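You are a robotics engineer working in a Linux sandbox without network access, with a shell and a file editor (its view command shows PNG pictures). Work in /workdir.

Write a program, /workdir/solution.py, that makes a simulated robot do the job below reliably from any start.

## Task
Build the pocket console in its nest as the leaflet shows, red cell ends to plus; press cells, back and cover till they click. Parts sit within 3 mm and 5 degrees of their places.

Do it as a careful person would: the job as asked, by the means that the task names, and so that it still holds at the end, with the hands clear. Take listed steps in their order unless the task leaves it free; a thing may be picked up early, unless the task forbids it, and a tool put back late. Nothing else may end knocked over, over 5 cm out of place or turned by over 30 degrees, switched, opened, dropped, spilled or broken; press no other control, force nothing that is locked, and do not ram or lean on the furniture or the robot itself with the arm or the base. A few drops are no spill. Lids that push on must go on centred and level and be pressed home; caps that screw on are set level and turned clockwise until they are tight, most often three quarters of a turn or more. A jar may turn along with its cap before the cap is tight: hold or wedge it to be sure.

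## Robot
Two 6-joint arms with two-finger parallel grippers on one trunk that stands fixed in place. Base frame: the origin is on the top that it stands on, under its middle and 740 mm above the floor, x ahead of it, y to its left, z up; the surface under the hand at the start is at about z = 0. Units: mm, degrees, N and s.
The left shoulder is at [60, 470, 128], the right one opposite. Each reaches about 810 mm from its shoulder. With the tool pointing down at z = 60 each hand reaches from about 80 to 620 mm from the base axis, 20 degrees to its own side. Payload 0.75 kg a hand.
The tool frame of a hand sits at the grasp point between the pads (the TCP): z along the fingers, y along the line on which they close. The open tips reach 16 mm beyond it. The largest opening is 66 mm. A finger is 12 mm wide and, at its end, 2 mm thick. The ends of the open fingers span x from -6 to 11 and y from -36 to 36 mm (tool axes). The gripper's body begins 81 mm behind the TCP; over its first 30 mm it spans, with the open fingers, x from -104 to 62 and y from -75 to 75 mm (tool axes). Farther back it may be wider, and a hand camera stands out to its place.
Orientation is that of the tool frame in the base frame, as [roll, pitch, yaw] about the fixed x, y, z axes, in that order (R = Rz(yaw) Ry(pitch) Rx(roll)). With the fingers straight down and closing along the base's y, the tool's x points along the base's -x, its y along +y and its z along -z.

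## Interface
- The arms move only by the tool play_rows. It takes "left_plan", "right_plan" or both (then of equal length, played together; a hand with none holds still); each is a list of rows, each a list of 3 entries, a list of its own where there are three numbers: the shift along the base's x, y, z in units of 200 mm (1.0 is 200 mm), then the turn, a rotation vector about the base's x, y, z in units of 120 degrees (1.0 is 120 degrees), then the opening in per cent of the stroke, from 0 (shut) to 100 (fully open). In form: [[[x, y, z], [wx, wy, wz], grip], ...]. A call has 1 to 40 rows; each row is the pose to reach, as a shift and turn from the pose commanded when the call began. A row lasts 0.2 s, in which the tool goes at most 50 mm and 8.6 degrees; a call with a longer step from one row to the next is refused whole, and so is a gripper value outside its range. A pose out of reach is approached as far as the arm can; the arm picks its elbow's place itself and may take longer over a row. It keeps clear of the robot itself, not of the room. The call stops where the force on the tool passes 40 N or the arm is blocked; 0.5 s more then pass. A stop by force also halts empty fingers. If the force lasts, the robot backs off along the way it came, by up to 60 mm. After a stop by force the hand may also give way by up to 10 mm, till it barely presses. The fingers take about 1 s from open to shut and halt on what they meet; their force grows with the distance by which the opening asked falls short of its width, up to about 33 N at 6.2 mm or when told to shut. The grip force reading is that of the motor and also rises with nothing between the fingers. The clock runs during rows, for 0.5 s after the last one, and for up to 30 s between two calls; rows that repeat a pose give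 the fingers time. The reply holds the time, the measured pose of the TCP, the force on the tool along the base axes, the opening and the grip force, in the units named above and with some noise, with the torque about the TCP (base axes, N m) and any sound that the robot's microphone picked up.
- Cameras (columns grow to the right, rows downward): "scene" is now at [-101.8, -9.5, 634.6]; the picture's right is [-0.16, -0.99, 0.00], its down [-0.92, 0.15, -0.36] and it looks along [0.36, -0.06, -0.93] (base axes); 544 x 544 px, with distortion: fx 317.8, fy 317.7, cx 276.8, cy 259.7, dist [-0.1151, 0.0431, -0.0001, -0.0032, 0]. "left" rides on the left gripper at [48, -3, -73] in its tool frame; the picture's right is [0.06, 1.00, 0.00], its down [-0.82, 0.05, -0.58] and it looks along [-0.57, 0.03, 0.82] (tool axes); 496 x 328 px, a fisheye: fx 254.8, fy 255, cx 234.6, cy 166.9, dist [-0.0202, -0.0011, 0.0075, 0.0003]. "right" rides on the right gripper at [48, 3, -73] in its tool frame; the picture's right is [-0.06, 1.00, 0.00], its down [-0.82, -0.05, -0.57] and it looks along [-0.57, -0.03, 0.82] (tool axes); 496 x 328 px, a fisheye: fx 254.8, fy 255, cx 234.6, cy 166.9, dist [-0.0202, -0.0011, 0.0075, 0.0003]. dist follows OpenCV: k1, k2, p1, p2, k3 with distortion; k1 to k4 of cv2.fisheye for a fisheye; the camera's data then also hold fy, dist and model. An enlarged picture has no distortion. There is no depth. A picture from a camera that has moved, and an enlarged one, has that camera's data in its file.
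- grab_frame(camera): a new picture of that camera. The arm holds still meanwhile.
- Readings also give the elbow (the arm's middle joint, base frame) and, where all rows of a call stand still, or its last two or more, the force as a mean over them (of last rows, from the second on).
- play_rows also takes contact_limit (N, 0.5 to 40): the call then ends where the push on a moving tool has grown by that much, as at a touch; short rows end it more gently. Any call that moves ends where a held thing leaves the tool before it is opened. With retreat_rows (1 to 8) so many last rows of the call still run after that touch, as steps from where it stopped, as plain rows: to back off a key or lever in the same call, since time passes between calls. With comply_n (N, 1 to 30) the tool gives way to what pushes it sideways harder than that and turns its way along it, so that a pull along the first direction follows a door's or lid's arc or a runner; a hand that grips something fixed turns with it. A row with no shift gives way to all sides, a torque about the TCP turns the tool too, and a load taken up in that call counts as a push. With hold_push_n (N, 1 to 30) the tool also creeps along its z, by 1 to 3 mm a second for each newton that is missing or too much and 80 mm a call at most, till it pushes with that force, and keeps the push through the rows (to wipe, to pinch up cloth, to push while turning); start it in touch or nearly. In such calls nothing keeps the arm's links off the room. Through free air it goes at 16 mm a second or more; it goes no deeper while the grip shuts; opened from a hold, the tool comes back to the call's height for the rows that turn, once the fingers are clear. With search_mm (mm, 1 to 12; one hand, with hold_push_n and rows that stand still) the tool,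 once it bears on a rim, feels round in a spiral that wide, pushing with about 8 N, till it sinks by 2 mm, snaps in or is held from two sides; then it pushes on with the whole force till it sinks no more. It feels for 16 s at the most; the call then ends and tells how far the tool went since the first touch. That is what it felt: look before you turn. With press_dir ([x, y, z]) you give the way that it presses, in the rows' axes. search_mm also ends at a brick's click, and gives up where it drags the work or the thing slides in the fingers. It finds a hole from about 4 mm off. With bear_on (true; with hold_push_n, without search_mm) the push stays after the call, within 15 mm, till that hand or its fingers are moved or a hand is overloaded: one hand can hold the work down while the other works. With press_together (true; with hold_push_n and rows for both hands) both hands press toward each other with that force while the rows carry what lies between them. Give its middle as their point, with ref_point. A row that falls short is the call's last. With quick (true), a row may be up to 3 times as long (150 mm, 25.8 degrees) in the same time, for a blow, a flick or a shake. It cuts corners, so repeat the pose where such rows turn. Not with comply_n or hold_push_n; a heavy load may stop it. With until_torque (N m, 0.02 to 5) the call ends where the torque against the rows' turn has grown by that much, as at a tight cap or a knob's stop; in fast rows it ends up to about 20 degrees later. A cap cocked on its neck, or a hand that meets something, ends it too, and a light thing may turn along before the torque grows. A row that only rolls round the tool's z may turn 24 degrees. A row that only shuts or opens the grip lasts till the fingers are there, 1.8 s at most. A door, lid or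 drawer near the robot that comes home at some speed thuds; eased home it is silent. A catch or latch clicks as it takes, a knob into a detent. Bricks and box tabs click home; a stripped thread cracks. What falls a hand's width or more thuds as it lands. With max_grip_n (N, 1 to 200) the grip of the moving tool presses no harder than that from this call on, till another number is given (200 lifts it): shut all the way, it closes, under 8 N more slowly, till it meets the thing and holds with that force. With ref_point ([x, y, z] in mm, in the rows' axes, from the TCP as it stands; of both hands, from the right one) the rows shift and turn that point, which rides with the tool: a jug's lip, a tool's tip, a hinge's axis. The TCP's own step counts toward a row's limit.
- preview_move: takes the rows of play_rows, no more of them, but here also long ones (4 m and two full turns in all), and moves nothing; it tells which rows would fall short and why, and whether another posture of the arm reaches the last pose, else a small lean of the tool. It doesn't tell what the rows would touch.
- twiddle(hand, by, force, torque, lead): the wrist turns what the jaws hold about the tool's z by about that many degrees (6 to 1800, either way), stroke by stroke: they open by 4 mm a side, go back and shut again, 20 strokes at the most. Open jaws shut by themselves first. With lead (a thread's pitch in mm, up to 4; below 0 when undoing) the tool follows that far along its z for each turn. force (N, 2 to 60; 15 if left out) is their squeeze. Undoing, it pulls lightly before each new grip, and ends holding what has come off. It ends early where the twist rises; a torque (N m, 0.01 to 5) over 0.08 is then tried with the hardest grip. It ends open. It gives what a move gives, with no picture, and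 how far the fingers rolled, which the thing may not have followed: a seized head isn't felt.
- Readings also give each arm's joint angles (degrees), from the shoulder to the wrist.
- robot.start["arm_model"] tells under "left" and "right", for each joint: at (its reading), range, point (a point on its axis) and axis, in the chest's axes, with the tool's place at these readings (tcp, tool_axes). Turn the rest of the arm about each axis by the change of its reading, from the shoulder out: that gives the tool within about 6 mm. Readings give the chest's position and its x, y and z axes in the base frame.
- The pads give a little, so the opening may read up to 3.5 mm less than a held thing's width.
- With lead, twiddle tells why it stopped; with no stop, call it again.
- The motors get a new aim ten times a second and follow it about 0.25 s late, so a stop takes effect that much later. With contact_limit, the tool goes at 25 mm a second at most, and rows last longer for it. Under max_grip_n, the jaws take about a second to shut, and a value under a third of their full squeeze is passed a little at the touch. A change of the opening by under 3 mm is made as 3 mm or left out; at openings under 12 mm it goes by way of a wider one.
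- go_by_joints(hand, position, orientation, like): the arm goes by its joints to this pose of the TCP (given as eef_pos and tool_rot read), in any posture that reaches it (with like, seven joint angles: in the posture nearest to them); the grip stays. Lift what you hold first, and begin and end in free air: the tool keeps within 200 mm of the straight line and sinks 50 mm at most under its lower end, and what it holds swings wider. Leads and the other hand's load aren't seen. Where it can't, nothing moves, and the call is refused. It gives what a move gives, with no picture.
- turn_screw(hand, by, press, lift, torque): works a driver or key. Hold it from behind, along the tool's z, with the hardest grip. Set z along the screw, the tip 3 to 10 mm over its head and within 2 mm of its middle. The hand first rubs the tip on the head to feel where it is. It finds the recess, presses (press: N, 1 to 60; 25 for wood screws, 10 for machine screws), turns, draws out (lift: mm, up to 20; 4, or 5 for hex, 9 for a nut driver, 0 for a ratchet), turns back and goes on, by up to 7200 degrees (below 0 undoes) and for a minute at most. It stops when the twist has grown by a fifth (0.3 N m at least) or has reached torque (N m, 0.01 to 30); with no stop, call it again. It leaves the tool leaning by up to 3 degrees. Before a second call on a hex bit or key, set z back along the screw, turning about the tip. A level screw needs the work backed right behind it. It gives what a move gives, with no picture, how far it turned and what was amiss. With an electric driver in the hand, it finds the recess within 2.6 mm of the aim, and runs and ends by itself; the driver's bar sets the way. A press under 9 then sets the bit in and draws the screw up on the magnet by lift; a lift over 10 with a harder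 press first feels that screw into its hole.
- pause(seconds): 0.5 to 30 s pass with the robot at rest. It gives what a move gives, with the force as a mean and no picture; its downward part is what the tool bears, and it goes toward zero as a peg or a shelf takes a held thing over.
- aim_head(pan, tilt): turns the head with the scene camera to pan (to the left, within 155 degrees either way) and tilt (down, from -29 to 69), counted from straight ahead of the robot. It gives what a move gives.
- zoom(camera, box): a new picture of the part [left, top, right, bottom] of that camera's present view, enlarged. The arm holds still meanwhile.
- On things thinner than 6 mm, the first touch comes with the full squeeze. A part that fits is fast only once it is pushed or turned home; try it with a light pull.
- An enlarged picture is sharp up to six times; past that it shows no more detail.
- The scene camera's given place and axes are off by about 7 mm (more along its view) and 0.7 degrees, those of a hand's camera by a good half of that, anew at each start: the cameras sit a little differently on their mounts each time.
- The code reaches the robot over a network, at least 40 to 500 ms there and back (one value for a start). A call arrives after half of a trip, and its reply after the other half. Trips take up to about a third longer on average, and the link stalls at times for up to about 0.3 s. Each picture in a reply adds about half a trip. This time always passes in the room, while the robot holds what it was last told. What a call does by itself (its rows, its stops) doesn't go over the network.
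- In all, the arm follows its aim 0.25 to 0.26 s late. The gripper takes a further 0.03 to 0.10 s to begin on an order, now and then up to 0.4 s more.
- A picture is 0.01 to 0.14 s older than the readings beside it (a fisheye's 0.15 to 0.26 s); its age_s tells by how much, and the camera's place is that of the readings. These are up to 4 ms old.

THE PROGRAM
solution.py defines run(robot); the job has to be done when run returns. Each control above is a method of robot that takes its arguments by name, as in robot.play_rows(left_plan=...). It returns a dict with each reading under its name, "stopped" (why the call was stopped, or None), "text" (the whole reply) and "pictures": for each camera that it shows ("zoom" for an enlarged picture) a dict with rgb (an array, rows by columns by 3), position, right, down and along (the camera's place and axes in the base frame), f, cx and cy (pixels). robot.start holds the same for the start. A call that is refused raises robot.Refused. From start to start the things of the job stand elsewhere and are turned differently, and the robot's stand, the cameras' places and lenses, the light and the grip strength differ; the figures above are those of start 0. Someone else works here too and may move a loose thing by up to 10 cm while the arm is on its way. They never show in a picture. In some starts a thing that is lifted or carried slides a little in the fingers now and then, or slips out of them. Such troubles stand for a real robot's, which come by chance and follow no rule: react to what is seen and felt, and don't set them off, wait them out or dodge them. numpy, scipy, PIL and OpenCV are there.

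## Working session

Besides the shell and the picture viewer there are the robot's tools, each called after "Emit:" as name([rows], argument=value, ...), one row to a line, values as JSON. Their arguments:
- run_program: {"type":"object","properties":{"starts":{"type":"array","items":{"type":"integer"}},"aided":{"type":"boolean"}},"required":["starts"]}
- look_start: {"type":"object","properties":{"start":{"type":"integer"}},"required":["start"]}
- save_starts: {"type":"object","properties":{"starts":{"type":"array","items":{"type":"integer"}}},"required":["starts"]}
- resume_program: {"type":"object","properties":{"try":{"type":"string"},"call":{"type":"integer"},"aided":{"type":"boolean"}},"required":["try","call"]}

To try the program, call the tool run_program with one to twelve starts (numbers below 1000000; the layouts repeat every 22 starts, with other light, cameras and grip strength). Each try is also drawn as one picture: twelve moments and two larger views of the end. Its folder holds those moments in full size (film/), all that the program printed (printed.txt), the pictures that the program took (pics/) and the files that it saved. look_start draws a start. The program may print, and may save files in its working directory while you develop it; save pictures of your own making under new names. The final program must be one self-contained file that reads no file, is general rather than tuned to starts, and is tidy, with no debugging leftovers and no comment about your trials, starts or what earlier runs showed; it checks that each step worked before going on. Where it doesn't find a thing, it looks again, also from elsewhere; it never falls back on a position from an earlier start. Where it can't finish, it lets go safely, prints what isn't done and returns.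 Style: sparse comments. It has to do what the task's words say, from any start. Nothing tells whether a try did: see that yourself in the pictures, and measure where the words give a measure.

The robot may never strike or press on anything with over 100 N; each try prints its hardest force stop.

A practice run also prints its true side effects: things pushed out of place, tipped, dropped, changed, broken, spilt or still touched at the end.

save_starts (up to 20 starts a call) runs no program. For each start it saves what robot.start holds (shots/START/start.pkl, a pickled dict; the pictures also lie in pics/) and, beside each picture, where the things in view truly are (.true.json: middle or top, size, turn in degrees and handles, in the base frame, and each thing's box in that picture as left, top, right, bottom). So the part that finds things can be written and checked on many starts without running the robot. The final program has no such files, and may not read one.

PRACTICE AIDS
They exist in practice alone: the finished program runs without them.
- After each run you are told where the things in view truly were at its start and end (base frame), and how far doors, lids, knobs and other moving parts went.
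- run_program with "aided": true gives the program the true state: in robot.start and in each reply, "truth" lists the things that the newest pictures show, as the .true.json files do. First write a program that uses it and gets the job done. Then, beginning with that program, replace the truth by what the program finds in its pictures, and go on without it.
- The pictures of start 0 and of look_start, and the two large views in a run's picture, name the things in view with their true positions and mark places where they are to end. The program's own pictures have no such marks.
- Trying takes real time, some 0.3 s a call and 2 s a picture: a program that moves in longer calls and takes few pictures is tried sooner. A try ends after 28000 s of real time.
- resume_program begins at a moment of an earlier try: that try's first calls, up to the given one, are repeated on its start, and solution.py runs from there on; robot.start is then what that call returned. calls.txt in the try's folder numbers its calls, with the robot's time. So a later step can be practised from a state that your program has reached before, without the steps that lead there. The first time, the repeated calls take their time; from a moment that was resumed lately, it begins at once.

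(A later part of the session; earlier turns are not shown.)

```bash
cd /workdir && cat src/c_cam.py src/d_shape.py src/e_models.py
```

```text
# ---------------------------------------------------------------- pictures

class View:
    """A picture with its lens; T is the camera's pose in the frame that is worked in."""

    def __init__(self, data):
        self.rgb = np.asarray(data["rgb"])
        self.f = np.array([data["f"], data.get("fy", data["f"])], float)
        self.c = np.array([data["cx"], data["cy"]], float)
        self.k = np.asarray(data["dist"], float) if "dist" in data else None
        self.fisheye = data.get("model") == "fisheye"
        u, _, v = np.linalg.svd(np.array([data["right"], data["down"], data["along"]], float).T)
        self.T = pose(data["position"], u @ v)
        self.size, self.slopes = np.array(self.rgb.shape[1::-1]), {}

    def pixel(self, local):
        xy = local[..., :2] / np.maximum(local[..., 2:], 1e-3)
        if self.k is not None:
            k, r2 = self.k, np.sum(xy ** 2, -1, keepdims=True) + 1e-12
            if self.fisheye:
                a = np.arctan(np.sqrt(r2))
                xy = xy / np.sqrt(r2) * a * (1 + k[0] * a ** 2 + k[1] * a ** 4 + k[2] * a ** 6 + k[3] * a ** 8)
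            else:
                cross = 2 * xy[..., :1] * xy[..., 1:]
                xy = xy * (1 + k[0] * r2 + k[1] * r2 ** 2) + cross * k[[2, 3]] + (r2 + 2 * xy ** 2) * k[[3, 2]]
        return xy * self.f + self.c

    def project(self, points):
        return self.pixel(apply(inv(self.T), points))

    def rays(self, pixels):
        xy = (np.asarray(pixels, float) - self.c) / self.f
        if self.k is not None:
            flat = xy.reshape(-1, 1, 2)
            undo = cv2.fisheye.undistortPoints if self.fisheye else cv2.undistortPoints
            xy = undo(flat, np.eye(3), self.k).reshape(xy.shape)
        return unit(np.concatenate([xy, np.ones_like(xy[..., :1])], -1)) @ self.T[:3, :3].T

    def on_level(self, pixels, z):
        d = self.rays(pixels)
        return self.T[:3, 3] + d * (z - self.T[2, 3]) / np.minimum(d[..., 2:], -1e-3)

    def inside(self, pixels, margin=0):
        return np.all((pixels >= margin) & (pixels <= self.size - 1 - margin), -1)

    def gradients(self, blur):
        """Colour gradients at a blur, evened out over enlargement and shade."""
        blur = max(blur, np.clip(self.f[0] / 900, 0.9, 2.0))
        if blur not in self.slopes:
            smooth = cv2.GaussianBlur(self.rgb.astype(np.float32), (0, 0), blur)
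            gain = blur / 0.9 * np.clip(100 / (smooth.mean(2, keepdims=True) + 1), 1, 3) ** 0.5
            self.slopes[blur] = [cv2.Sobel(smooth, -1, 1 - k, k) / 8 * gain.astype(np.float32) for k in (0, 1)]
        return self.slopes[blur]


# ---------------------------------------------------------------- solid models

class Solid:
    """A convex body between two outlines with equally many corners, less any holes."""

    def __init__(self, low, high, colour=None, holes=(), traced=True):
        self.low, self.high = np.array(low, float), np.array(high, float)
        self.colour, self.holes, self.traced = colour, list(holes), traced
        corners = np.vstack([self.low, self.high])
        self.middle = corners.mean(0)
        self.radius = np.linalg.norm(corners - self.middle, axis=1).max()
        low2, high2 = np.roll(self.low, -1, 0), np.roll(self.high, -1, 0)
        caps = [np.cross(ring, np.roll(ring, -1, 0)).sum(0) for ring in (self.low, self.high)]
        normals = unit(np.vstack([np.cross(high2 - self.low, self.high - low2), caps]))
        on = np.vstack([(self.low + high2) / 2, self.low.mean(0), self.high.mean(0)])
        self.normals = normals * np.where(np.sum(normals * (on - self.middle), 1) < 0, -1, 1)[:, None]
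        self.offsets = (corners @ self.normals.T).max(0)
        n = len(self.low)
        side = self.normals[:n]
        self.edges = np.concatenate([
            np.stack([self.high, high2, side, np.tile(self.normals[-1], (n, 1))], 1),
            np.stack([self.low, low2, side, np.tile(self.normals[-2], (n, 1))], 1),
            np.stack([self.low, self.high, side, np.roll(side, 1, 0)], 1)])
        if np.linalg.norm(self.high.mean(0) - self.low.mean(0)) < 0.15:
            self.edges = self.edges[:n]

    def moved(self, T):
        return Solid(apply(T, self.low), apply(T, self.high), self.colour,
                     [h.moved(T) for h in self.holes], self.traced)

    def span(self, origin, rays):
        slope = rays @ self.normals.T
        t = (self.offsets - self.normals @ origin) / np.where(np.abs(slope) < 1e-9, 1e-9, slope)
        ins, outs = np.where(slope < -1e-9, t, -1e9), np.where(slope >= -1e-9, t, 1e9)
        return ins.max(1), outs.min(1), ins.argmax(1), outs.argmin(1)

    def hit(self, origin, rays):
        t, end, face, _ = self.span(origin, rays)
        normal = self.normals[face]
        spans = [(h, *h.span(origin, rays)) for h in self.holes]
        for hole, a, b, _, out in spans * min(len(spans), 2):
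            through = (a <= t + 1e-2) & (b > t) & (b > a)
            t = np.where(through, b, t)
            normal[through] = -hole.normals[out[through]]
        return np.where((t < end - 2e-2) & (t > 0), t, np.inf), normal

    def depth(self, points):
        """How far points lie inside (negative: at least that far outside)."""
        d = (self.offsets - points @ self.normals.T).min(-1)
        for hole in self.holes:
            d = np.minimum(d, -hole.depth(points))
        return d


def prism(outline, z0, z1, colour=None, top=None, **more):
    outline = np.asarray(outline, float)
    top = outline if top is None else np.asarray(top, float)
    return Solid(np.c_[outline, np.full(len(outline), z0)], np.c_[top, np.full(len(top), z1)], colour, **more)


def block(x0, x1, y0, y1, z0, z1, colour=None, **more):
    return prism([(x0, y0), (x1, y0), (x1, y1), (x0, y1)], z0, z1, colour, **more)


def slab(x, y, dx, dy, z0, z1, colour=None, **more):
    return block(x - dx / 2, x + dx / 2, y - dy / 2, y + dy / 2, z0, z1, colour, **more)


def circle(x, y, r, n=32):
    a = (np.arange(n) + 0.5) * 2 * np.pi / n
    return np.c_[np.cos(a), np.sin(a)] * r * (1 + 3.3 / n ** 2) + (x, y)


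def disc(x, y, r, z0, z1, colour=None, r1=None, **more):
    n = 32 if r > 4 else 20
    return prism(circle(x, y, r, n), z0, z1, colour, circle(x, y, r1 or r, n), **more)


class Shape:
    def __init__(self, solids):
        self.solids = solids
        self.middles = np.array([s.middle for s in solids])
        self.radii = np.array([s.radius for s in solids])
        traced = [(p, p is not s) for s in solids if s.traced for p in [s] + s.holes if p.traced]
        self.edges = np.concatenate([p.edges for p, _ in traced]) if traced else np.zeros((0, 4, 3))
        self.hollow = np.concatenate([np.full(len(p.edges), h) for p, h in traced] + [np.zeros(0, bool)])
        self.corners = np.vstack([np.vstack([s.low, s.high]) for s in solids])
        self.middle = (self.corners.min(0) + self.corners.max(0)) / 2
        self.size = np.linalg.norm(self.corners - self.middle, axis=1).max()

    def clearance(self, points, within):
        """The least distance of the points from the shape, negative inside, and within at the most."""
        points = points[np.linalg.norm(points - self.middle, axis=1) < self.size + within]
        near = cdist(self.middles, points) < self.radii[:, None] + within
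        return min([within] + [-self.solids[k].depth(points[near[k]]).max() for k in np.flatnonzero(near.any(1))])


def cast(bodies, origin, rays):
    """Distance, shaded colour and body number of what each ray meets; bodies are (shape, pose)."""
    distance, colour, owner = np.full(len(rays), np.inf), np.full((len(rays), 3), np.nan), np.full(len(rays), -1)
    for number, (shape, T) in enumerate(bodies):
        o, d = apply(inv(T), origin), rays @ T[:3, :3]
        to = shape.middle - o
        passing = np.flatnonzero(to @ to - (d @ to) ** 2 < shape.size ** 2)
        to = shape.middles - o
        near = np.sum(to ** 2, 1) - (d[passing] @ to.T) ** 2 < shape.radii ** 2
        for k in np.flatnonzero(near.any(0)):
            solid, which = shape.solids[k], passing[near[:, k]]
            t, normal = solid.hit(o, d[which])
            first = t < distance[which]
            which = which[first]
            distance[which], owner[which] = t[first], number
            light = 0.62 + 0.38 * (normal[first] @ T[2, :3])
            colour[which] = np.nan if solid.colour is None else np.outer(light, solid.colour)
    return distance, colour, owner


# ---------------------------------------------------------------- fitting models to edges

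class Trace:
    """Points on a model's edges that a view should show, with the colour step expected across each."""

    def __init__(self, view, shape, T, others=(), count=500):
        self.view = view
        eye = view.T[:3, 3]
        a, b, n1, n2 = shape.edges.transpose(1, 0, 2)
        toward = apply(inv(T), eye) - (a + b) / 2
        f1, f2 = np.sum(n1 * toward, 1) > 0, np.sum(n2 * toward, 1) > 0
        sharp = np.sum(n1 * n2, 1) < 0.85
        usable = np.where(sharp, f1 | f2 | shape.hollow, (f1 != f2) & ~shape.hollow)
        reach = np.linalg.norm(np.cross(b - a, unit(toward)), axis=1) / np.linalg.norm(toward, axis=1)
        ends = np.cumsum(reach * view.f[0] * usable)
        at = np.arange(1.0, ends[-1], max(2.5, ends[-1] / 12000))
        edge = np.searchsorted(ends, at)
        part = (ends[edge] - at) / (ends - np.r_[0, ends[:-1]])[edge]
        points = a[edge] + (b - a)[edge] * part[:, None]
        local = apply(inv(view.T) @ T, points)
        keep = np.flatnonzero(view.inside(view.pixel(local), 4) & (local[:, 2] > 15))
        self.spacing = max(2.5, ends[-1] / 12000) * max(1.0, len(keep) / 2 / count)
        if len(keep) > 2 * count:
            keep = keep[np.linspace(0, len(keep) - 1, 2 * count).astype(int)]
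        self.edge, self.part, self.points = edge[keep], part[keep], points[keep]
        self.tangents = unit(b - a)[self.edge]
        self.step = self.hue = np.zeros((len(keep), 3))
        self.weight = self.loose = np.ones(len(keep))
        if not len(keep):
            return
        px, normal = self.place(T)
        world = apply(T, self.points)
        rays = np.vstack([unit(world - eye), view.rays(px + 1.2 * normal), view.rays(px - 1.2 * normal)])
        distance, colour, owner = cast([(shape, T), *others], eye, rays)
        distance, colour, owner = distance.reshape(3, -1), colour.reshape(3, -1, 3), owner.reshape(3, -1)
        own = np.linalg.norm(world - eye, axis=1)
        step = colour[1] - colour[2]
        size = np.linalg.norm(step, axis=1)
        drop = np.abs(np.minimum(distance[1], 1e4) - np.minimum(distance[2], 1e4)) > 1.5 + 6 * own / view.f[0]
        touches = (np.abs(distance[1:] - own) < 0.6 + 5 * own / view.f[0]) & (owner[1:] == 0)
        covered = ((distance[1:] < own - 1.0) & (owner[1:] > 0)).any(0)
        plain = size < 12
        self.step = np.nan_to_num(unit(step)) * ~plain[:, None]
        shade = colour[1:].mean(2, keepdims=True)
        hue = np.subtract(*colour[1:] / shade)
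        tinted = np.linalg.norm(hue, axis=1) > 0.08
        mean = unit(np.add(*colour[1:] / shade))
        self.hue = np.nan_to_num(unit(hue - mean * np.sum(hue * mean, 1, keepdims=True))) * tinted[:, None]
        shaded = ~tinted & (np.abs(np.log(shade[0] / shade[1])[:, 0]) < 0.55)
        self.loose = np.where(self.step.any(1), 0.4 * shaded, 0.7)
        self.weight = np.where(plain, 0.4, np.where(shaded, 0.55, np.clip(np.nan_to_num(size, nan=70) / 70, 0.6, 1.0)))
        self.select((distance[0] > own - 0.35) & touches.any(0) & ~covered & (~plain | drop))

    def select(self, keep):
        for name in ("edge", "part", "points", "tangents", "step", "hue", "loose", "weight"):
            setattr(self, name, getattr(self, name)[keep])

    def place(self, T):
        M = inv(self.view.T) @ T
        px = self.view.pixel(apply(M, self.points))
        along = unit(self.view.pixel(apply(M, self.points + 0.1 * self.tangents)) - px)
        return px, np.c_[-along[:, 1], along[:, 0]]

    def response(self, px, normal, offsets, blur=0.0):
        """The strength of the expected edge at offsets (points, n, 2) from each point."""
        at = (px[:, None] + offsets).astype(np.float32)
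        gx, gy = (cv2.remap(g, at, None, cv2.INTER_LINEAR) for g in self.view.gradients(blur))
        g = gx * normal[:, None, :1] + gy * normal[:, None, 1:]
        size = np.linalg.norm(g, axis=2)
        aligned = size / (np.sqrt(np.sum(gx ** 2 + gy ** 2, 2)) + 0.3)
        signed = np.maximum(np.einsum("pnc,pc->pn", g, self.step), 0) ** 2 / (size + 1e-6)
        tinted = 1.5 * np.einsum("pnc,pc->pn", g, self.hue)
        return np.max([signed, tinted, self.loose[:, None] * size], 0) * aligned ** 2

    def match(self, T, reach):
        """Finds the edge across each point, within reach pixels."""
        px, normal = self.place(T)
        s = np.arange(-np.ceil(reach) - 1, np.ceil(reach) + 1.5)
        r = self.response(px, normal, s[None, :, None] * normal[:, None])
        peak = (r[:, 1:-1] >= r[:, :-2]) & (r[:, 1:-1] > r[:, 2:])
        k = 1 + np.argmax(peak * np.sqrt(r[:, 1:-1]) * np.exp(-0.7 * (s[1:-1] / reach) ** 2), 1)
        i = np.arange(len(k))
        before, here, after = r[i, k - 1], r[i, k], r[i, k + 1]
        off = s[k] + np.clip(0.5 * (after - before) / np.maximum(2 * here - before - after, 1e-6), -0.5, 0.5)
        self.normal, self.found = normal, px + off[:, None] * normal
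        self.strength = np.clip((here - 0.8) / 2.0, 0, 1) * peak[i, k - 1]
        return off

    def misses(self, T):
        return np.sum((self.view.project(apply(T, self.points)) - self.found) * self.normal, 1)

    def slopes(self, T):
        px = self.view.project(apply(T, self.points) + 0.01 * np.eye(4, 3)[:, None])
        return np.sum((px[:3] - px[3]) * self.normal, 2).T / 0.01


def scale(view, point):
    """Pixels per millimetre at a point."""
    return view.f[0] / np.linalg.norm(point - view.T[:3, 3])


class Fit:
    """A pose with the share of the model's edges that agree, and the covariance about its centre."""

    def __init__(self, T, score=0.0, count=0, doubt=None, centre=None, evidence=-np.inf):
        self.T, self.score, self.count, self.doubt, self.centre, self.evidence = T, score, count, doubt, centre, evidence


def fit(views, shape, T, others=(), reach=2.0, spread=(5, 5, 5, 5, 5, 5), prior=None, axes=np.eye(3),
        centre=None, slack=0.03, count=400, rounds=12):
    """Moves a model onto the edges in the views.

    spread is how far (mm and degrees, along axes) it may be from prior, slack how far each view may be off.
    others are the bodies round it, or a function that gives them for a view.
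    """
    prior = T if prior is None else prior
    middle = shape.middle if centre is None else np.asarray(centre, float)
    around = others if callable(others) else lambda view: others
    to_middle, frame = shift(*middle), block_diag(axes, axes)
    stiffness = [frame @ np.diag(1.0 / np.square(spread)) @ frame.T]
    for view in views:
        sight = apply(T, middle) - view.T[:3, 3]
        stiffness.append(np.linalg.inv(slack ** 2 * np.eye(3) + np.outer(sight, sight) * (0.06 / shape.size) ** 2))
    stiffness, offsets = block_diag(*stiffness), np.zeros((len(views), 3))
    traces, traced_at = {}, None
    for number in range(rounds):
        moved = np.inf if traced_at is None else np.abs(gap(traced_at, T) * np.repeat([1, shape.size / 57], 3)).max()
        if moved > 0.8 or (number == 6 and moved > 0.2):
            traces = {k: Trace(v, shape, shift(*offsets[k]) @ T, around(v), count) for k, v in enumerate(views)}
            traces, traced_at = {k: t for k, t in traces.items() if len(t.points) > 5}, T
        if not traces:
            return Fit(T)
        rows = []
        for k, trace in traces.items():
            seen = shift(*offsets[k]) @ T
            span = max(reach * scale(trace.view, apply(T, trace.points.mean(0))), 2.5)
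            trace.match(seen, span)
            J = np.zeros((len(trace.points), len(stiffness)))
            J[:, 6 + 3 * k:9 + 3 * k] = J[:, :3] = trace.slopes(seen)
            J[:, 3:6] = np.radians(np.cross((trace.points - middle) @ T[:3, :3].T, J[:, :3]))
            weight = trace.weight * trace.strength * min(1.0, 150 / len(J)) / max(1.0, span / 5) ** 2
            rows.append((J, trace.misses(seen), weight, np.full(len(J), span)))
        J, miss, weight, span = (np.concatenate(column) for column in zip(*rows))
        off, d = np.r_[gap(prior @ to_middle, T @ to_middle), offsets.ravel()], np.zeros(len(stiffness))
        for soft in (1.0, 0.5, 0.3, 0.3):
            w = weight / (1 + ((miss + J @ d) / (soft * span)) ** 2) ** 2
            H = stiffness + J.T @ (J * w[:, None])
            d = -np.linalg.solve(H, stiffness @ off + J.T @ (w * miss))
        T, offsets = nudge(T @ to_middle, d[:6]) @ inv(to_middle), offsets + d[6:].reshape(-1, 3)
        if span.max() <= 2.5 and np.abs(d).max() < 0.03:
            break
        reach *= 0.6
    agree = total = evidence = 0.0
    for k, trace in traces.items():
        fineness = scale(trace.view, apply(T, middle))
        near = max(1.2, 0.18 * fineness)
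        close = np.abs(trace.match(shift(*offsets[k]) @ T, near + 1.3)) < near
        agree += trace.weight @ (trace.strength * close)
        total += trace.weight.sum()
        evidence += trace.weight @ (trace.strength * close - 0.45) * trace.spacing / fineness
    return Fit(T, agree / total, total, np.linalg.inv(H)[:6, :6], apply(T, middle), evidence)


def slide(view, shape, T, others=(), reach=15.0, turns=(0,), count=200, steps=14):
    """Tries a model at shifts across the view, and turned about the upright; gives the best pose and its evidence."""
    trace, best = Trace(view, shape, T, others, count), (T, -np.inf)
    if len(trace.points) < 6:
        return T, 0.0
    middle = apply(T, trace.points.mean(0))
    fineness = scale(view, middle)
    grid = np.linspace(-1, 1, 2 * int(np.clip(reach * fineness / 2, 2, steps)) + 1) * reach * fineness
    offsets = np.stack(np.meshgrid(grid, grid), -1).reshape(1, -1, 2)
    for angle in turns:
        turned = shift(*middle) @ turn(z=angle) @ shift(*-middle) @ T
        r = trace.response(*trace.place(turned), offsets, round(grid[1] - grid[0]) * 0.45)
        evidence = trace.weight @ (r / (r + 5.0) - 0.3) * trace.spacing / fineness
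        k = np.argmax(evidence)
        if evidence[k] > best[1]:
            at = view.project(middle)
            eye, swing = view.T[:3, 3], between(*view.rays([at, at + offsets[0, k]]))
            best = shift(*(eye + swing @ (middle - eye) - middle)) @ turned, evidence[k]
    return best


# ---------------------------------------------------------------- the kit
# Frames: x away from the robot, y to its left, z up, each part as it lies in the finished console.

MAT, TAN, PURPLE, STEEL, IVORY = (120, 165, 148), (205, 192, 168), (140, 95, 195), (170, 174, 184), (215, 212, 202)
ORANGE, TEAL, RED, GREEN = (225, 120, 52), (30, 140, 145), (205, 55, 55), (35, 115, 62)
WHITE, GREY, SLATE, DARK, BLACK = (215, 217, 222), (160, 163, 170), (92, 96, 110), (62, 62, 68), (46, 46, 50)
SIGNS = (-1, 1)
FLOOR, WALL = 22.0, 31.75


def face_shape():
    cuts = [slab(0, 0, 33.2, 44.2, 19.9, FLOOR), disc(9, 42, 5.55, 19, FLOOR + 0.02), disc(1, 57, 5.55, 19, FLOOR + 0.02),
            slab(-3, -50, 21.9, 7.9, 19, FLOOR), slab(-3, -50, 7.9, 21.9, 19, FLOOR)]
    solids = [slab(0, 0, 58, 144, 20, FLOOR, PURPLE, holes=cuts),
              slab(0, 0, 33.2, 44.2, 19.1, 19.2, (160, 168, 162), traced=False),
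              block(-29, -27.15, -72, 72, FLOOR, WALL, PURPLE), block(27.15, 29, -40.5, 40.5, FLOOR, WALL, PURPLE),
              disc(-16, 47, 10.2, FLOOR, 24.45, PURPLE, holes=[disc(-16, 47, 9.33, FLOOR, 24.45)])]
    solids += [disc(x, y, 7.37, FLOOR - 0.03, FLOOR + 0.04, paint, holes=[disc(x, y, 5.55, 20, 23, traced=False)])
               for x, y, paint in ((9, 42, (55, 165, 175)), (1, 57, ORANGE))]
    solids += [slab(-20.5 + 3 * i, 47, 1.2, 11.1, FLOOR - 0.03, FLOOR + 0.04, DARK) for i in range(4)]
    for x, y in ((19.5, 30), (-19.1, -32)):
        solids += [disc(x, y, 2.9, FLOOR, 32, PURPLE), disc(x, y, 1.5, 32, 35.2, PURPLE),
                   disc(x, y, 1.5, 35.2, 36.9, PURPLE, r1=0.45)]
    for b in SIGNS:
        solids += [block(-27.15, 29, b * 70.15, b * 72, FLOOR, WALL, PURPLE),
                   block(27.15, 29, b * 63.5, b * 70.15, FLOOR, WALL, PURPLE),
                   block(21.8, 23, b * 42, b * 62, FLOOR, 25.5, PURPLE),
                   disc(17, b * 66, 2.15, FLOOR, 32, PURPLE), disc(-21, b * 65.7, 2.15, FLOOR, 32, PURPLE)]
        for a in SIGNS:
            solids += [block(a * 20.5, a * 21.7, b * 19.1, b * 25.5, FLOOR, 25.7, PURPLE),
                       block(a * 15, a * 20.5, b * 25.5, b * 26.7, FLOOR, 25.7, PURPLE),
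                       block(a * 25.2, a * 26.9, b * 20, b * 28, FLOOR, 34.4, PURPLE),
                       block(a * 12, a * 20, b * 68.2, b * 69.9, FLOOR, 34.4, PURPLE)]
    return Shape(solids)


def nest_shape():
    clamps = [clamp for s in SIGNS for clamp in (block(s * 30.2, s * 37, -25.9, 25.9, 14.5, 24.3, IVORY),
                                                 block(-19.9, 19.9, s * 73, s * 80, 14.5, 24.3, IVORY))]
    return Shape([slab(0, 0, 94.1, 182.3, 0, 14.5, STEEL)] + clamps)


def tray_shape(x, y, stands):
    solids = [slab(0, 0, 2 * x, 2 * y, 0, 4, TAN), block(x - 2.65, x, -39, 39, 9.9, 30, traced=False)]
    for s in SIGNS:
        solids += [block(s * x, s * (x - 2.65), -y, y, 4, 9.9, TAN),
                   block(2.65 - x, x - 2.65, s * y, s * (y - 2.65), 4, 9.9, TAN)]
    return Shape(solids + stands)


def key_tray_shape():
    stands = [(54, -14, 21.7, 21.7), (-2, 56, 15.7, 15.7), (-2, 18, 10.6, 10.6), (-2, -14.4, 10.6, 10.6),
              (-50.6, 34, 9.8, 21.9), (-50.6, -30, 9.8, 21.9), (54, -60, 18, 18), (-2, -58, 10, 25.8)]
    return tray_shape(89.8, 94.8, [slab(*stand, 4, 10, TAN) for stand in stands]
                      + [slab(52, 46, 32, 42, 4, 10, TAN, traced=False)])


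def board_tray_shape():
    cradles = [slab(x, y, 16, 5, 4, 12, TAN, traced=False) for x in (-56, -88) for y in (-61, -31)]
    return tray_shape(124.7, 94.8, cradles)


def speaker_shape():
    return Shape([disc(0, 0, 8.45, 0, 0.6, r1=9, traced=False), disc(0, 0, 9, 0.6, 4), disc(0, 0, 9, 4, 4.7, r1=6),
                  disc(0, 0, 6, 4.7, 8), disc(0, 0, 4.52, 8, 8.05, DARK), disc(0, 0, 7.5, -0.05, 0, BLACK)])


def screen_shape():
    return Shape([slab(0, 0, 39.5, 49.5, 0.1, 7.15, (120, 115, 108)), slab(0, 0, 39.5, 49.5, 7.1, 7.2, WHITE, traced=False),
                  block(-19.75, -8.8, -13.1, 13.1, 7.2, 7.28, (220, 140, 70))])


def round_key_shape(paint):
    return Shape([disc(0, 0, 4, 0, 0.9, paint, r1=4.84), disc(0, 0, 4.84, 0.9, 5.3, paint),
                  disc(0, 0, 6.3, 5.3, 11, paint, holes=[disc(0, 0, 4.35, 8.25, 11)])])


def cross_key_shape():
    return Shape([slab(0, 0, 20.2, 6.26, 0.35, 5.02, DARK), slab(0, 0, 6.26, 20.2, 0.35, 5.02, DARK),
                  disc(0, 0, 12.47, 5.02, 11.02, DARK, holes=[disc(0, 0, 9.56, 8, 11.02)]),
                  disc(0, 0, 3, 0, 0.35, DARK, traced=False)])


def shoulder_key_shape():
    return Shape([block(-1.2, 3.9, -10.6, 10.6, 0, 9.4, GREY), block(-3.85, -1.2, -12.9, 12.9, 0, 9.4, GREY)])


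def oval_pad_shape():
    a = np.linspace(0, np.pi, 17)
    end = np.c_[7.35 * np.cos(a), 7.35 * np.sin(a) + 8.45]
    solids = [prism(np.vstack([end, -end]), 3.2, 6.25, WHITE)]
    for y in (-8.5, 8.5):
        solids += [disc(0, y, 2.16, 6.25, 6.45, DARK), disc(0, y, 3.5, 0, 3.2, WHITE, traced=False)]
    return Shape(solids)


def round_pad_shape():
    dots = [disc(x, y, 2.16, 6.3, 6.5, DARK) for x, y in ((7.5, 0), (0, 7.5), (-7.5, 0), (0, -7.5))]
    return Shape([disc(0, 0, 12.57, 3.5, 5.7, WHITE), disc(0, 0, 12.57, 5.7, 6.3, WHITE, r1=11.97),
                  disc(0, 0, 8.5, 0, 3.5, WHITE, traced=False)] + dots)


def board_shape():
    solids = [slab(0, 0, 48, 134, 0, 1.55, GREEN, holes=[disc(19.5, 30, 2, -1, 1.55), disc(-19.1, -32, 2, -1, 1.55)]),
              slab(4, -48, 14, 14, 1.55, 3.05, BLACK), slab(-4, 44, 15.9, 7.7, 1.55, 3.55, BLACK),
              slab(-18.9, -48, 8.1, 9.3, 1.55, 5.2)] + [disc(x, 58, 3.15, 1.55, 8.1, (25, 35, 70)) for x in (-2, 10)]
    for x in (-13, 13):
        solids += [slab(x, 0, 11, 45.2, 1.55, 2.3, BLACK), block(x - 6.55, x + 6.55, -24.75, -22.55, 9.8, 10.7, RED)]
        for b in SIGNS:
            solids.append(block(x - 6.5, x + 6.5, b * 22.6, b * 24.7, 1.55, 10.6, BLACK))
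            solids += [block(x + a * 5.6, x + a * 7.1, b * 13, b * 19, 1.55, 7.6, BLACK) for a in SIGNS]
    return Shape(solids)


def cell_shape():
    pieces = [disc(0, 0, 5.08, -21.3, -10.2, RED), disc(0, 0, 5.08, -10.2, 21.65, (66, 68, 80)),
              disc(0, 0, 5.08, 21.65, 22.1, WHITE, r1=4.6, traced=False), disc(0, 0, 1.8, -22.2, -21.3, traced=False)]
    return Shape([piece.moved(turn(x=-90)) for piece in pieces])


def back_shape():
    cuts = [slab(0, 0, 43, 52, 14.7, 16.6), slab(0, 0, 54.3, 140.3, -1, 14.8, traced=False)]
    return Shape([slab(0, 0, 57.8, 143.8, 0, 16.6, PURPLE, holes=cuts)])


def cover_shape():
    return Shape([slab(0, 0, 46.4, 56.2, 3.5, 7, SLATE), slab(0, 0, 42, 51, 0, 3.5, SLATE, traced=False)])


@lru_cache(maxsize=None)
def jaws(width):
    """Both fingers in the hand's frame, whose origin lies between their ends."""
    solids = []
    for s in SIGNS:
        def cut(x0, x1, y0, y1):
            return [(x, s * (width / 2 + y)) for x, y in ((x0, y0), (x1, y0), (x1, y1), (x0, y1))]
        waist = cut(-19.3, 13.1, 3.95, 19.5)
        solids += [prism(waist, -40, 0, BLACK, cut(-5.04, 5.04, -0.13, 1.45)),
                   prism(cut(-27, 18, 6.2, 24), -62, -40, BLACK, waist, traced=False),
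                   prism(cut(10, 27, 6, 24), -68, -54, BLACK, cut(10, 25, 5.5, 23), traced=False)]
    shape = Shape(solids)
    outer = shape.edges[:, :2, 2].max(1) > -39
    shape.edges, shape.hollow = shape.edges[outer], shape.hollow[outer]
    return shape


def skin(solid, pitch, part=1.0):
    """Points all over a solid's sides, from its high end over the given part of its length."""
    length, points = np.linalg.norm(solid.high - solid.low, axis=1).max() * part, []
    for s in np.linspace(0, part, 2 + int(length / pitch)):
        ring = solid.high + s * (solid.low - solid.high)
        for a, b in zip(ring, np.roll(ring, -1, 0)):
            points.append(np.linspace(a, b, 1 + int(np.linalg.norm(b - a) / pitch), endpoint=False))
    return np.vstack(points)


@lru_cache(maxsize=None)
def hand_points(width):
    """The fingers, with the strips that their ends sweep on the way in, and the bulk behind them."""
    fingers = jaws(width).solids
    swept = [block(-5, 5, s * width / 2, s * (width / 2 + 0.1), -12, 0) for s in SIGNS]
    bulk = [block(-108, 58, -75, 75, -127, -96), block(-40, 40, -40, 40, -230, -127),
            slab(0, 0, 42, 42, -25, 0).moved(shift(44, 0, -88) @ turn(y=-35))]
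    return (np.vstack([skin(f, 1.3, 0.3) for f in fingers[::3]] + [skin(s, 2.0) for s in swept]
                      + [skin(f, 5.0) for f in fingers]), np.vstack([skin(b, 18.0) for b in bulk]))


TABLE = Shape([block(-400, 900, -900, 900, -30, 0, MAT, traced=False)]), np.eye(4)
FEET = Shape([prism(circle(60, y, r, 8), z0, z1, traced=False) for y in (-470, 470)
              for r, z0, z1 in ((105, 0, 12.5), (65, 12.5, 80))] + [disc(0, 0, 48, 0, 40, traced=False)]), np.eye(4)
POST_AND_LEAFLET = Shape([disc(0, 0, 34, 40, 600), prism([(318, -330), (600, -330), (600, 330), (318, 330)], 0, 270,
                                                         top=[(390, -330), (600, -330), (600, 330), (390, 330)])]), np.eye(4)
```

```bash
cd /workdir && cat src/d_tint.py src/e_pose.py; cat exp/log.py exp/e1.py exp/e0.py; cat build.sh sm.sh lg.sh; cat dev2.py
```

```text
# ---------------------------------------------------------------- finding things by colour

def tint(rgb):
    """Two measures of hue and a lightly weighted one of brightness."""
    log = np.log(np.asarray(rgb, np.float32) + 8)
    return np.stack([log[..., 0] - log[..., 1], log[..., 2] - log[..., 1], 0.3 * log.mean(-1)], -1)


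def lattice(middle, half, pitch):
    steps = [np.arange(-int(h / pitch), int(h / pitch) + 1) * pitch for h in half]
    return np.stack(np.meshgrid(*steps, [0.0], indexing="ij"), -1)[:, :, 0] + middle


class Sheet:
    """A view laid out on a level plane, and how much each spot differs from the bodies known to be there."""

    def __init__(self, view, bodies, middle, half, pitch):
        self.pitch, self.eye, self.points = pitch, view.T[:3, 3], lattice(middle, half, pitch)
        px = view.project(self.points)
        smooth = cv2.GaussianBlur(view.rgb, (0, 0), max(0.3, 0.35 * pitch * scale(view, middle)))
        self.tint = tint(cv2.remap(smooth, px.astype(np.float32), None, cv2.INTER_LINEAR))
        self.rays = unit(self.points - self.eye)
        distance, colour, owner = cast(bodies, self.eye, self.rays.reshape(-1, 3))
        self.distance, owner = distance.reshape(px.shape[:2]), owner.reshape(px.shape[:2])
        known = tint(colour).reshape(self.tint.shape)
        seen = view.inside(px) & (self.rays @ view.T[:3, 2] > 0.3) & np.isfinite(known[..., 0])
        self.novelty = np.zeros(seen.shape, np.float32)
        if not seen.any():
            return
        self.tint -= np.median((self.tint - known)[seen], 0)
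        for body in np.unique(owner[seen]):
            mine = seen & (owner == body)
            known[mine] += np.clip(np.median((self.tint - known)[mine], 0), -0.1, 0.1)
        step = max(1, round(1.2 / pitch))
        differences = [np.sum((self.tint - np.roll(known, (i * step, j * step), (0, 1))) ** 2, -1)
                       for i in (-1, 0, 1) for j in (-1, 0, 1)]
        least = np.nan_to_num(np.min(differences, 0)) * seen
        self.novelty = (least ** 2 / (least ** 2 + 0.13 ** 4)).astype(np.float32)

    def likeness(self, paint):
        width = 0.17 + 0.18 * np.linalg.norm(paint[:2] - tint(GREY)[:2])
        return np.exp(-0.5 * np.sum((self.tint - paint) ** 2, -1) / width ** 2).astype(np.float32)

    def matches(self, bodies, yaws, count=3):
        """The best (merit, point, yaw) for a group of bodies, judged by its colours from above."""
        size = max(np.linalg.norm(apply(T, shape.corners)[:, :2], axis=1).max() for shape, T in bodies)
        rim = 3 + 0.1 * size
        points = lattice(np.zeros(3), (size + rim + self.pitch,) * 2, self.pitch)
        eye = np.array([0, 0, 5000.0])
        _, colour, owner = cast(bodies, eye, unit(points - eye).reshape(-1, 3))
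        inside = (owner >= 0).reshape(points.shape[:2])
        paints = tint(np.where(np.isnan(colour), GREY, colour)).reshape(points.shape)
        ring = ~inside & (ndimage.distance_transform_edt(~inside) * self.pitch < rim)
        layers, left = [], inside.copy()
        while left.sum() > 0.04 * inside.sum():
            values, counts = np.unique(paints[left].round(1), axis=0, return_counts=True)
            paint = values[counts.argmax()]
            mask = left & (np.linalg.norm(paints - paint, axis=-1) < 0.15)
            left &= ~mask
            kernel = mask / inside.sum() - 0.6 * ring / ring.sum() * mask.sum() / inside.sum()
            layers.append((self.novelty * self.likeness(paint), kernel.astype(np.float32)))
        maps = []
        for yaw in yaws:
            M = cv2.getRotationMatrix2D(((len(points) - 1) / 2,) * 2, float(yaw), 1.0)
            maps.append(sum(cv2.filter2D(layer, -1, cv2.warpAffine(kernel, M, kernel.shape), borderType=cv2.BORDER_CONSTANT)
                            for layer, kernel in layers))
        merit, best, found = np.max(maps, 0), np.argmax(maps, 0), []
        for _ in range(count):
            k = np.unravel_index(merit.argmax(), merit.shape)
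            found.append((merit[k], self.points[k], yaws[best[k]]))
            merit[np.linalg.norm(self.points - self.points[k], axis=-1) < size] = -1
        return found


# ---------------------------------------------------------------- how a loose part lies

def attitudes(part):
    """Rotations that cover the ways in which a part can come to rest."""
    found = []
    for tilt in np.arange(0, 181, 15 if part.shape.size < 20 else 90):
        flat = tilt in (0, 180)
        if flat or tilt == 90 or part.axis == 2 or part.turns == 4:
            ways = [0] if flat else np.linspace(0, 360, int(20 * np.sin(np.radians(tilt))) + 1, endpoint=False)
            spins = [0] if part.axis == 2 else np.arange(0, 360 / part.turns, 15 if flat else 90)
            found += [turn(z=way) @ turn(y=tilt) @ turn(z=spin) for way in ways for spin in spins]
    return found


def meet(eyes, points, prior):
    """The place nearest to the lines from the eyes through the points."""
    across = [np.eye(3) - np.outer(unit(p - eye), unit(p - eye)) for eye, p in zip(eyes, points)]
    return np.linalg.solve(sum(across) + 0.003 * np.eye(3), sum(a @ eye for a, eye in zip(across, eyes)) + 0.003 * prior)


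def recognise(views, part, point, around):
    """Finds a part's pose near a point, from views of several sides."""
    shape, eyes, others = part.shape, [view.T[:3, 3] for view in views], [around(view) for view in views]

    def refine(T):
        return fit(views, shape, T, around, 0.13 * shape.size, (3, 3, 3, 12, 12, 12), slack=0.25, count=120)

    for reach, stride in ((7.0, 4), (3.5, 1)):
        ranked = []
        for R in attitudes(part)[::stride]:
            T = shift(*point) @ R @ shift(*-shape.middle)
            slid = [slide(view, shape, T, near, reach, count=60, steps=5) for view, near in zip(views, others)]
            middle = meet(eyes, [apply(S, shape.middle) for S, _ in slid], point)
            ranked.append((sum(evidence for _, evidence in slid), shift(*middle - point) @ T))
        ranked = [T for _, T in sorted(ranked, key=lambda entry: -entry[0])]
        point = np.median([apply(T, shape.middle) for T in ranked[:5]], 0)
    tried = []
    for T in ranked:
        if len(tried) < 8 and all(np.linalg.norm(gap(other, part.like(T, other))[3:]) > 20 for other in tried):
            tried.append(T)
    best = max(map(refine, tried), key=lambda found: found.evidence)
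    if part.turns == 4:
        best = max([best] + [refine(best.T @ turn(z=spin)) for spin in range(10, 90, 10)], key=lambda found: found.evidence)
    return best


import pickle, time
LOG=[]; _P=[]; T00=time.time()
def say(*a):
    _P.append(' '.join(str(np.round(x,2)) if isinstance(x,(float,np.ndarray,np.floating)) else str(x) for x in a)); open('say.txt','a').write(_P[-1]+'\n')
np.set_printoptions(precision=2,suppress=True,linewidth=200,legacy="1.25")
NPIC=[0]; VIEWS={}; NOW=[0.0]; BENCH=[None]
_pic=Eye.picture
def _picture(self,point=None,radius=0.0):
    v=_pic(self,point,radius); NPIC[0]+=1; v.n=NPIC[0]; v.eye=self.name; v.width=getattr(self,'width',0)
    d={k:x for k,x in v.__dict__.items() if k not in('rgb','own','slopes')}; d['hand']=self.T; d['t']=NOW[0]; d['q']=getattr(self,'q',None)
    d['jpg']=cv2.imencode('.jpg',v.rgb[...,::-1],[cv2.IMWRITE_JPEG_QUALITY,96,cv2.IMWRITE_JPEG_SAMPLING_FACTOR,cv2.IMWRITE_JPEG_SAMPLING_FACTOR_444])[1]
    b=BENCH[0]
    if b: d['world']={t.name:t.T for t in b.fixtures+[p for p in b.parts if b.ground(p) is not None]}
    VIEWS[v.n]=d
    return v
Eye.picture=_picture
_read=Arm.read
def _rd(self,reply):
    _read(self,reply); NOW[0]=reply['time']
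    LOG.append(dict(kind='read',arm=self.name,t=reply['time'],q=self.q.copy(),T=self.T if self in self.calibration.slots else None,cmd=getattr(self,'command',None),w=self.width,opening=getattr(self,'opening',66),f=reply[self.name+'_ft_force'],ff=reply[self.name+'_finger_force'],stopped=reply.get('stopped'),truth=reply.get('truth'),
       extra={k:v for k,v in reply.items() if not k.startswith(('stops','left','right','chest','head','pictures','text','truth','time','stopped','arm_model'))}))
    if LOG[-1]['extra'] or reply.get('stopped'): say('     EXTRA',LOG[-1]['extra'],reply.get('stopped'))
    for line in reply.get('text','').split('\n'):
        if any(w in line.lower() for w in ('click','sound','thud','heard')): say('     TEXT',line)
Arm.read=_rd
import traceback
def _short(x):
    if isinstance(x,Fit): return f'Fit({x.score:.2f},{int(x.count)})'
    if isinstance(x,(Part,Fixture,Eye)): return x.name
    if isinstance(x,np.ndarray) and x.shape==(4,4): return f'<{x[0,3]:.1f} {x[1,3]:.1f} {x[2,3]:.1f} l{lean(x):.0f}>'
    if isinstance(x,np.ndarray): return str(x) if x.size<7 else '..'
    if isinstance(x,(float,np.floating)): return f'{x:.2f}'
    if isinstance(x,(tuple,list)): return '('+' '.join(_short(y) for y in x[:7])+')'
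    if isinstance(x,Grip): return f'grip{x.width}/{x.centre[2]}'
    return str(x)[:40]
DEPTH=[0]
def watch(cls,name,args=True):
    f=getattr(cls,name)
    def g(self,*a,**k):
        t0=NOW[0]; n0=len(LOG); DEPTH[0]+=1; r='?'
        try:
            r=f(self,*a,**k); return r
        except Exception as e: r='!! '+str(e); raise
        finally:
            DEPTH[0]-=1; calls=sum(l['kind']=='read' for l in LOG[n0:])
            if name=='fit_in': say('     WALL',round(time.time()-T00),'cpu',round(time.process_time())); dump()
            say(f'{t0:4.0f}+{NOW[0]-t0:<3.0f}#{NPIC[0]:<3}'+' '*DEPTH[0]+name,*([_short(x) for x in a[:args if args is not True else 9]] if args else []),f'[{calls}]','->',r if isinstance(r,str) else _short(r),*([self.left(a[0]),gap(self.T,a[0])[3:].round(1)] if isinstance(self,Arm) else []))
            LOG.append(dict(kind='call',name=name,t0=t0,t=NOW[0],n0=n0,a=[x for x in a if isinstance(x,np.ndarray)]))
    setattr(cls,name,g)
for n in ('creep','guide','align'): watch(Arm,n,1)
for n in ('take_stock','study','locate','choose_grasp','resting','pick','set_down','seat','let_go','fit_in','attempt','press','recover','look_round','calibrate'): watch(Builder,n,2)
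_lih=Builder.look_in_hand
def _look(self,arm):
    L=arm.load.local.copy(); n0=len(LOG); r=_lih(self,arm); m=shift(*arm.load.shape.middle); say('     in hand',f'#{NPIC[0]}',r,[round(l['score'],2) for l in LOG[n0:] if l['kind']=='fit'],gap(L@m,arm.load.local@m),'at',(arm.load.local@m)[:3,3],'hold z',(arm.hold@m)[2,3],'w',arm.width); return r
Builder.look_in_hand=_look
_fit=fit
def fit(views,shape,T,*a,**k):
    F=_fit(views,shape,T,*a,**k); b=BENCH[0]
    name=([t.name for t in [b.face,b.keys,b.boards]+b.parts if t.shape is shape] or ['other'])[0] if b else '?'
    LOG.append(dict(kind='fit',name=name,views=[getattr(v,'n',0) for v in views],T0=T,T=F.T,score=F.score,count=F.count,t=NOW[0]))
    return F
_obs=Calibration.observe
def _observe(self,eye,fixture,found):
    c=shift(*apply(inv(found.T),found.centre)); d=gap(fixture.T@c,found.T@c); _obs(self,eye,fixture,found)
    say(f'{NOW[0]:4.0f}    #{NPIC[0]:<3}   obs',eye.name,fixture.name,found.score,int(found.count),d,eye.trim)
Calibration.observe=_observe
_bi=Bench.__init__
def _binit(self,robot):
    _bi(self,robot); BENCH[0]=self
Bench.__init__=_binit
def dump(): pickle.dump(dict(log=LOG,views=VIEWS),open('log.pkl','wb'))
_sits=Builder.inspect
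def _s(self,arm,part):
    r=_sits(self,arm,part); F=[l for l in LOG if l['kind']=='fit'][-2:]; say(f'{NOW[0]:4.0f}    #{NPIC[0]:<3}   SITS',part.name,r,self.miss,[round(f['score'],2) for f in F]); return r
Builder.inspect=_s
_push=Arm.push
def _p(self,f):
    T=self.T; _push(self,f); say('     push',f,gap(T,self.T),'z',self.T[2,3],'f',np.array(self.reply[self.name+'_ft_force']),self.clicks)
Arm.push=_p
_mv=Arm.move
def _m(self,*poses):
    _mv(self,*poses); LOG.append(dict(kind='move',arm=self.name,t=NOW[0],miss=gap(poses[-1],self.T),T=poses[-1]))
Arm.move=_m
_run=run
def run(robot):
    try: _run(robot)
    except Exception: say(traceback.format_exc()[-1500:]); print('CRASH')
    finally: dump()
import os,re
def _start_no(robot):
    m=re.search(r'start(\d+)|mockrun/(\d+)',os.getcwd())
    if m: return int(m.group(1) or m.group(2))
    for k in range(22):
        try: s=pickle.load(open(f'/workdir/shots/{k}/start.pkl','rb'))
        except Exception: continue
        if np.allclose(s['pictures']['scene']['position'],robot.start['pictures']['scene']['position']): return k
TRIES=4
def some(robot,names):
    b=Builder(robot); todo=[p for p in b.parts if any(n in p.name for n in names)]
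    for p in b.parts:
        if not p.known and p not in todo: p.known=True
    b.take_stock()
    for p in todo:
        try: b.fit_in(p)
        except Trouble as t:
            say('GAVE UP',p.name,t); print('gave up',p.name,t); b.withdraw()
            if p.name in('board','back'): break
    b.withdraw()
BIG=['board','cell','back','cover']; LOOSE=['speaker','teal','orange','cross']; SMALL=LOOSE+['screen','shoulder','pad']
def _run(robot):
    k=_start_no(robot); say('start',k,os.getcwd()); some(robot,MODES[k])
MODES={5:BIG,7:BIG,13:BIG,0:LOOSE,15:LOOSE,4:LOOSE,9:LOOSE,16:LOOSE,17:LOOSE,12:LOOSE,8:SMALL,3:SMALL}
#13:lambda r:some(r,['cross','shoulder','round pad'])}
#!/bin/sh
cat src/*.py exp/log.py exp/$1.py > ${2:-solution.py}
#!/bin/sh
# sm.sh run [t0 t1]: short story of a run
./lg.sh $1 ${2:-0} ${3:-99999} | grep "attempt\|choose_grasp\|SITS\|GAVE\|study\|resting\|TEXT\|Error\|CRASH\|  File" | sed 's/choose_grasp/cg/; s/\[[0-9]*\] -> //; s/right //; s/attempt/att/; s/the left arm was stopped: stopped in row//; s/the right arm was stopped: stopped in row//' | cut -c1-${4:-105}
#!/bin/sh
# lg.sh run t0 t1 [pattern to drop]
awk -v a=$2 -v b=$3 '{t=$1+0; if ($0 ~ /^ {0,3}[0-9]+[+ ]/) cur=t; if (cur>=a && cur<=b) print}' runs/$1/say.txt | grep -v "${4:-zzzz}" | sed 's/np.float64//g; s/  */ /g' | cut -c1-150
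import pickle,json,glob,sys,os,time
src=''.join(open(f).read() for f in sorted(glob.glob('/workdir/src/*.py')))
open('/workdir/_all.py','w').write(src)
_d=open('/workdir/dev.py').read()
exec(compile(src,'/workdir/_all.py','exec'))
exec(_d[_d.index('def start(s)'):])
_l=open('/workdir/exp/lib0.py').read(); exec(_l[_l.index('def pack('):_l.index('def jump(')])
np.set_printoptions(precision=2,suppress=True,linewidth=200)
def truth(s):
    th={}
    for f in sorted(glob.glob(f'/workdir/shots/{s}/pics/*.true.json')):
        for t in json.load(open(f))['things']: th.setdefault((t['name'],tuple(round(c) for c in t.get('centre',[0]))),t)
    return list(th.values())
class Fx: pass
NAMES={'orange key':'round orange keycap','teal key':'round teal keycap','cross key':'cross keycap','speaker':'small speaker'}
PARTS={p.name:p for p in parts_list(Fx(),Fx(),Fx())}
SHAPES={'face':face_shape(),'key tray':key_tray_shape(),'board tray':board_tray_shape(),**{n:p.shape for n,p in PARTS.items()}}
NEST=nest_shape()
def runlog(d):
    d=d if os.path.isdir(d) else '/workdir/runs/'+d
    return pickle.load(open(d+'/log.pkl','rb'))
def getview(L,n):
    d=L['views'][n]; v=View.__new__(View); v.__dict__.update(d); v.slopes={}; v.rgb=cv2.imdecode(d['jpg'],1)[...,::-1].copy()
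    v.own=[] if d['eye']=='scene' else [(jaws(round(2*d['width'])/2),d['hand'])]
    return v
def world(v,*without):
    W=getattr(v,'world',{}); return [TABLE,FEET]+([(NEST,W['face'])] if 'face' in W else [])+[(SHAPES[n],T) for n,T in W.items() if n not in without]+v.own
def show(run,ns,names=None,size=300,cols=5,gain=1.3,fits=True,count=250):
    L=runlog(run) if isinstance(run,str) else run; ims=[]
    for n in ns:
        v=getview(L,n); F=[l for l in L['log'] if l['kind']=='fit' and n in l['views'] and l['name'] in SHAPES]
        k=size/v.size[0]; t=str(n)
        if F and fits:
            f=max(F,key=lambda l:l['score']); im=overlay(v,[(SHAPES[f['name']],f['T'])],world(v,f['name']),k=k,count=count,gain=gain); t+=f" {f['name'][:12]} {f['score']:.2f}"
        else: im=overlay(v,[],k=k,gain=gain)
        ims.append(label(im,t))
    return ims
def out(ims,cols=5):
    if os.path.exists('v/a.png'): os.remove('v/a.png')
    savepng('v/a.png',grid_im(ims,cols))
def trace(run,t0,t1,ref=None):
    L=runlog(run) if isinstance(run,str) else run; R=[l for l in L['log'] if l['kind']=='read' and t0<=l['t']<=t1]
    T0=R[0]['T']; C0=R[0]['cmd']; ref=T0[:3,3] if ref is None else np.array(ref)
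    for l in R: print('%.0f'%l['t'],'at',l['T'][:3,3]-ref,'cmd',(l['cmd']@TIP)[:3,3]-(C0@TIP)[:3,3]+T0[:3,3]-ref,'rot',gap(T0,l['T'])[3:].round(1),'f',np.round(l['f']).astype(int),l['w'],l['ff'])
def crop(v,c,r,size=300,gain=1.4):
    c=np.array(c,float); k=size/(2*r); M=np.array([[k,0,size/2-k*c[0]],[0,k,size/2-k*c[1]]]); im=cv2.warpAffine(v.rgb,M,(size,size),flags=cv2.INTER_CUBIC)
    return np.clip(255*(im/255.)**(1/gain),0,255).astype(np.uint8)
def trace2(run,t0,t1,ref,s=0,arm='right'):
    L=runlog(run) if isinstance(run,str) else run; ch=chain(start(s),arm); R=[l for l in L['log'] if l['kind']=='read' and l['arm']==arm and t0<=l['t']<=t1]; T0=R[0]['T']
    K=np.array([130.,130,227,78,100,20])
    for l in R:
        q=l['q']; T,J=ch.forward(q); J[:3]+=np.radians(np.cross(J[3:].T,T[:3,:3]@TIP[:3,3]).T); r=np.linalg.norm((T[:3,3]-ch.point[1])[:2])
        lag=ch.ik(l['cmd'],q)-q-[0,-.5-.0015*r,-.3,0,.02,0]
        print('%.0f'%l['t'],l['T'][:3,3]-ref,'lag',lag[:5],'rot',gap(T0,l['T'])[3:].round(1),'f',np.round(l['f']).astype(int),l['w'],l['ff'])
def scat(x,y,c,title='',size=350):
    im=np.full((size,size,3),255,np.uint8); x=np.asarray(x,float); y=np.asarray(y,float)
    X=25+(x-x.min())/np.ptp(x)*(size-35); Y=size-25-(y-y.min())/np.ptp(y)*(size-45)
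    for a,b,k in zip(X,Y,c): cv2.circle(im,(int(a),int(b)),2,tuple(int(v) for v in k),-1)
    cv2.putText(im,f'{title} x {x.min():.0f}..{x.max():.0f} y {y.min():.0f}..{y.max():.0f}',(3,12),0,.42,(0,0,0)); return im
```

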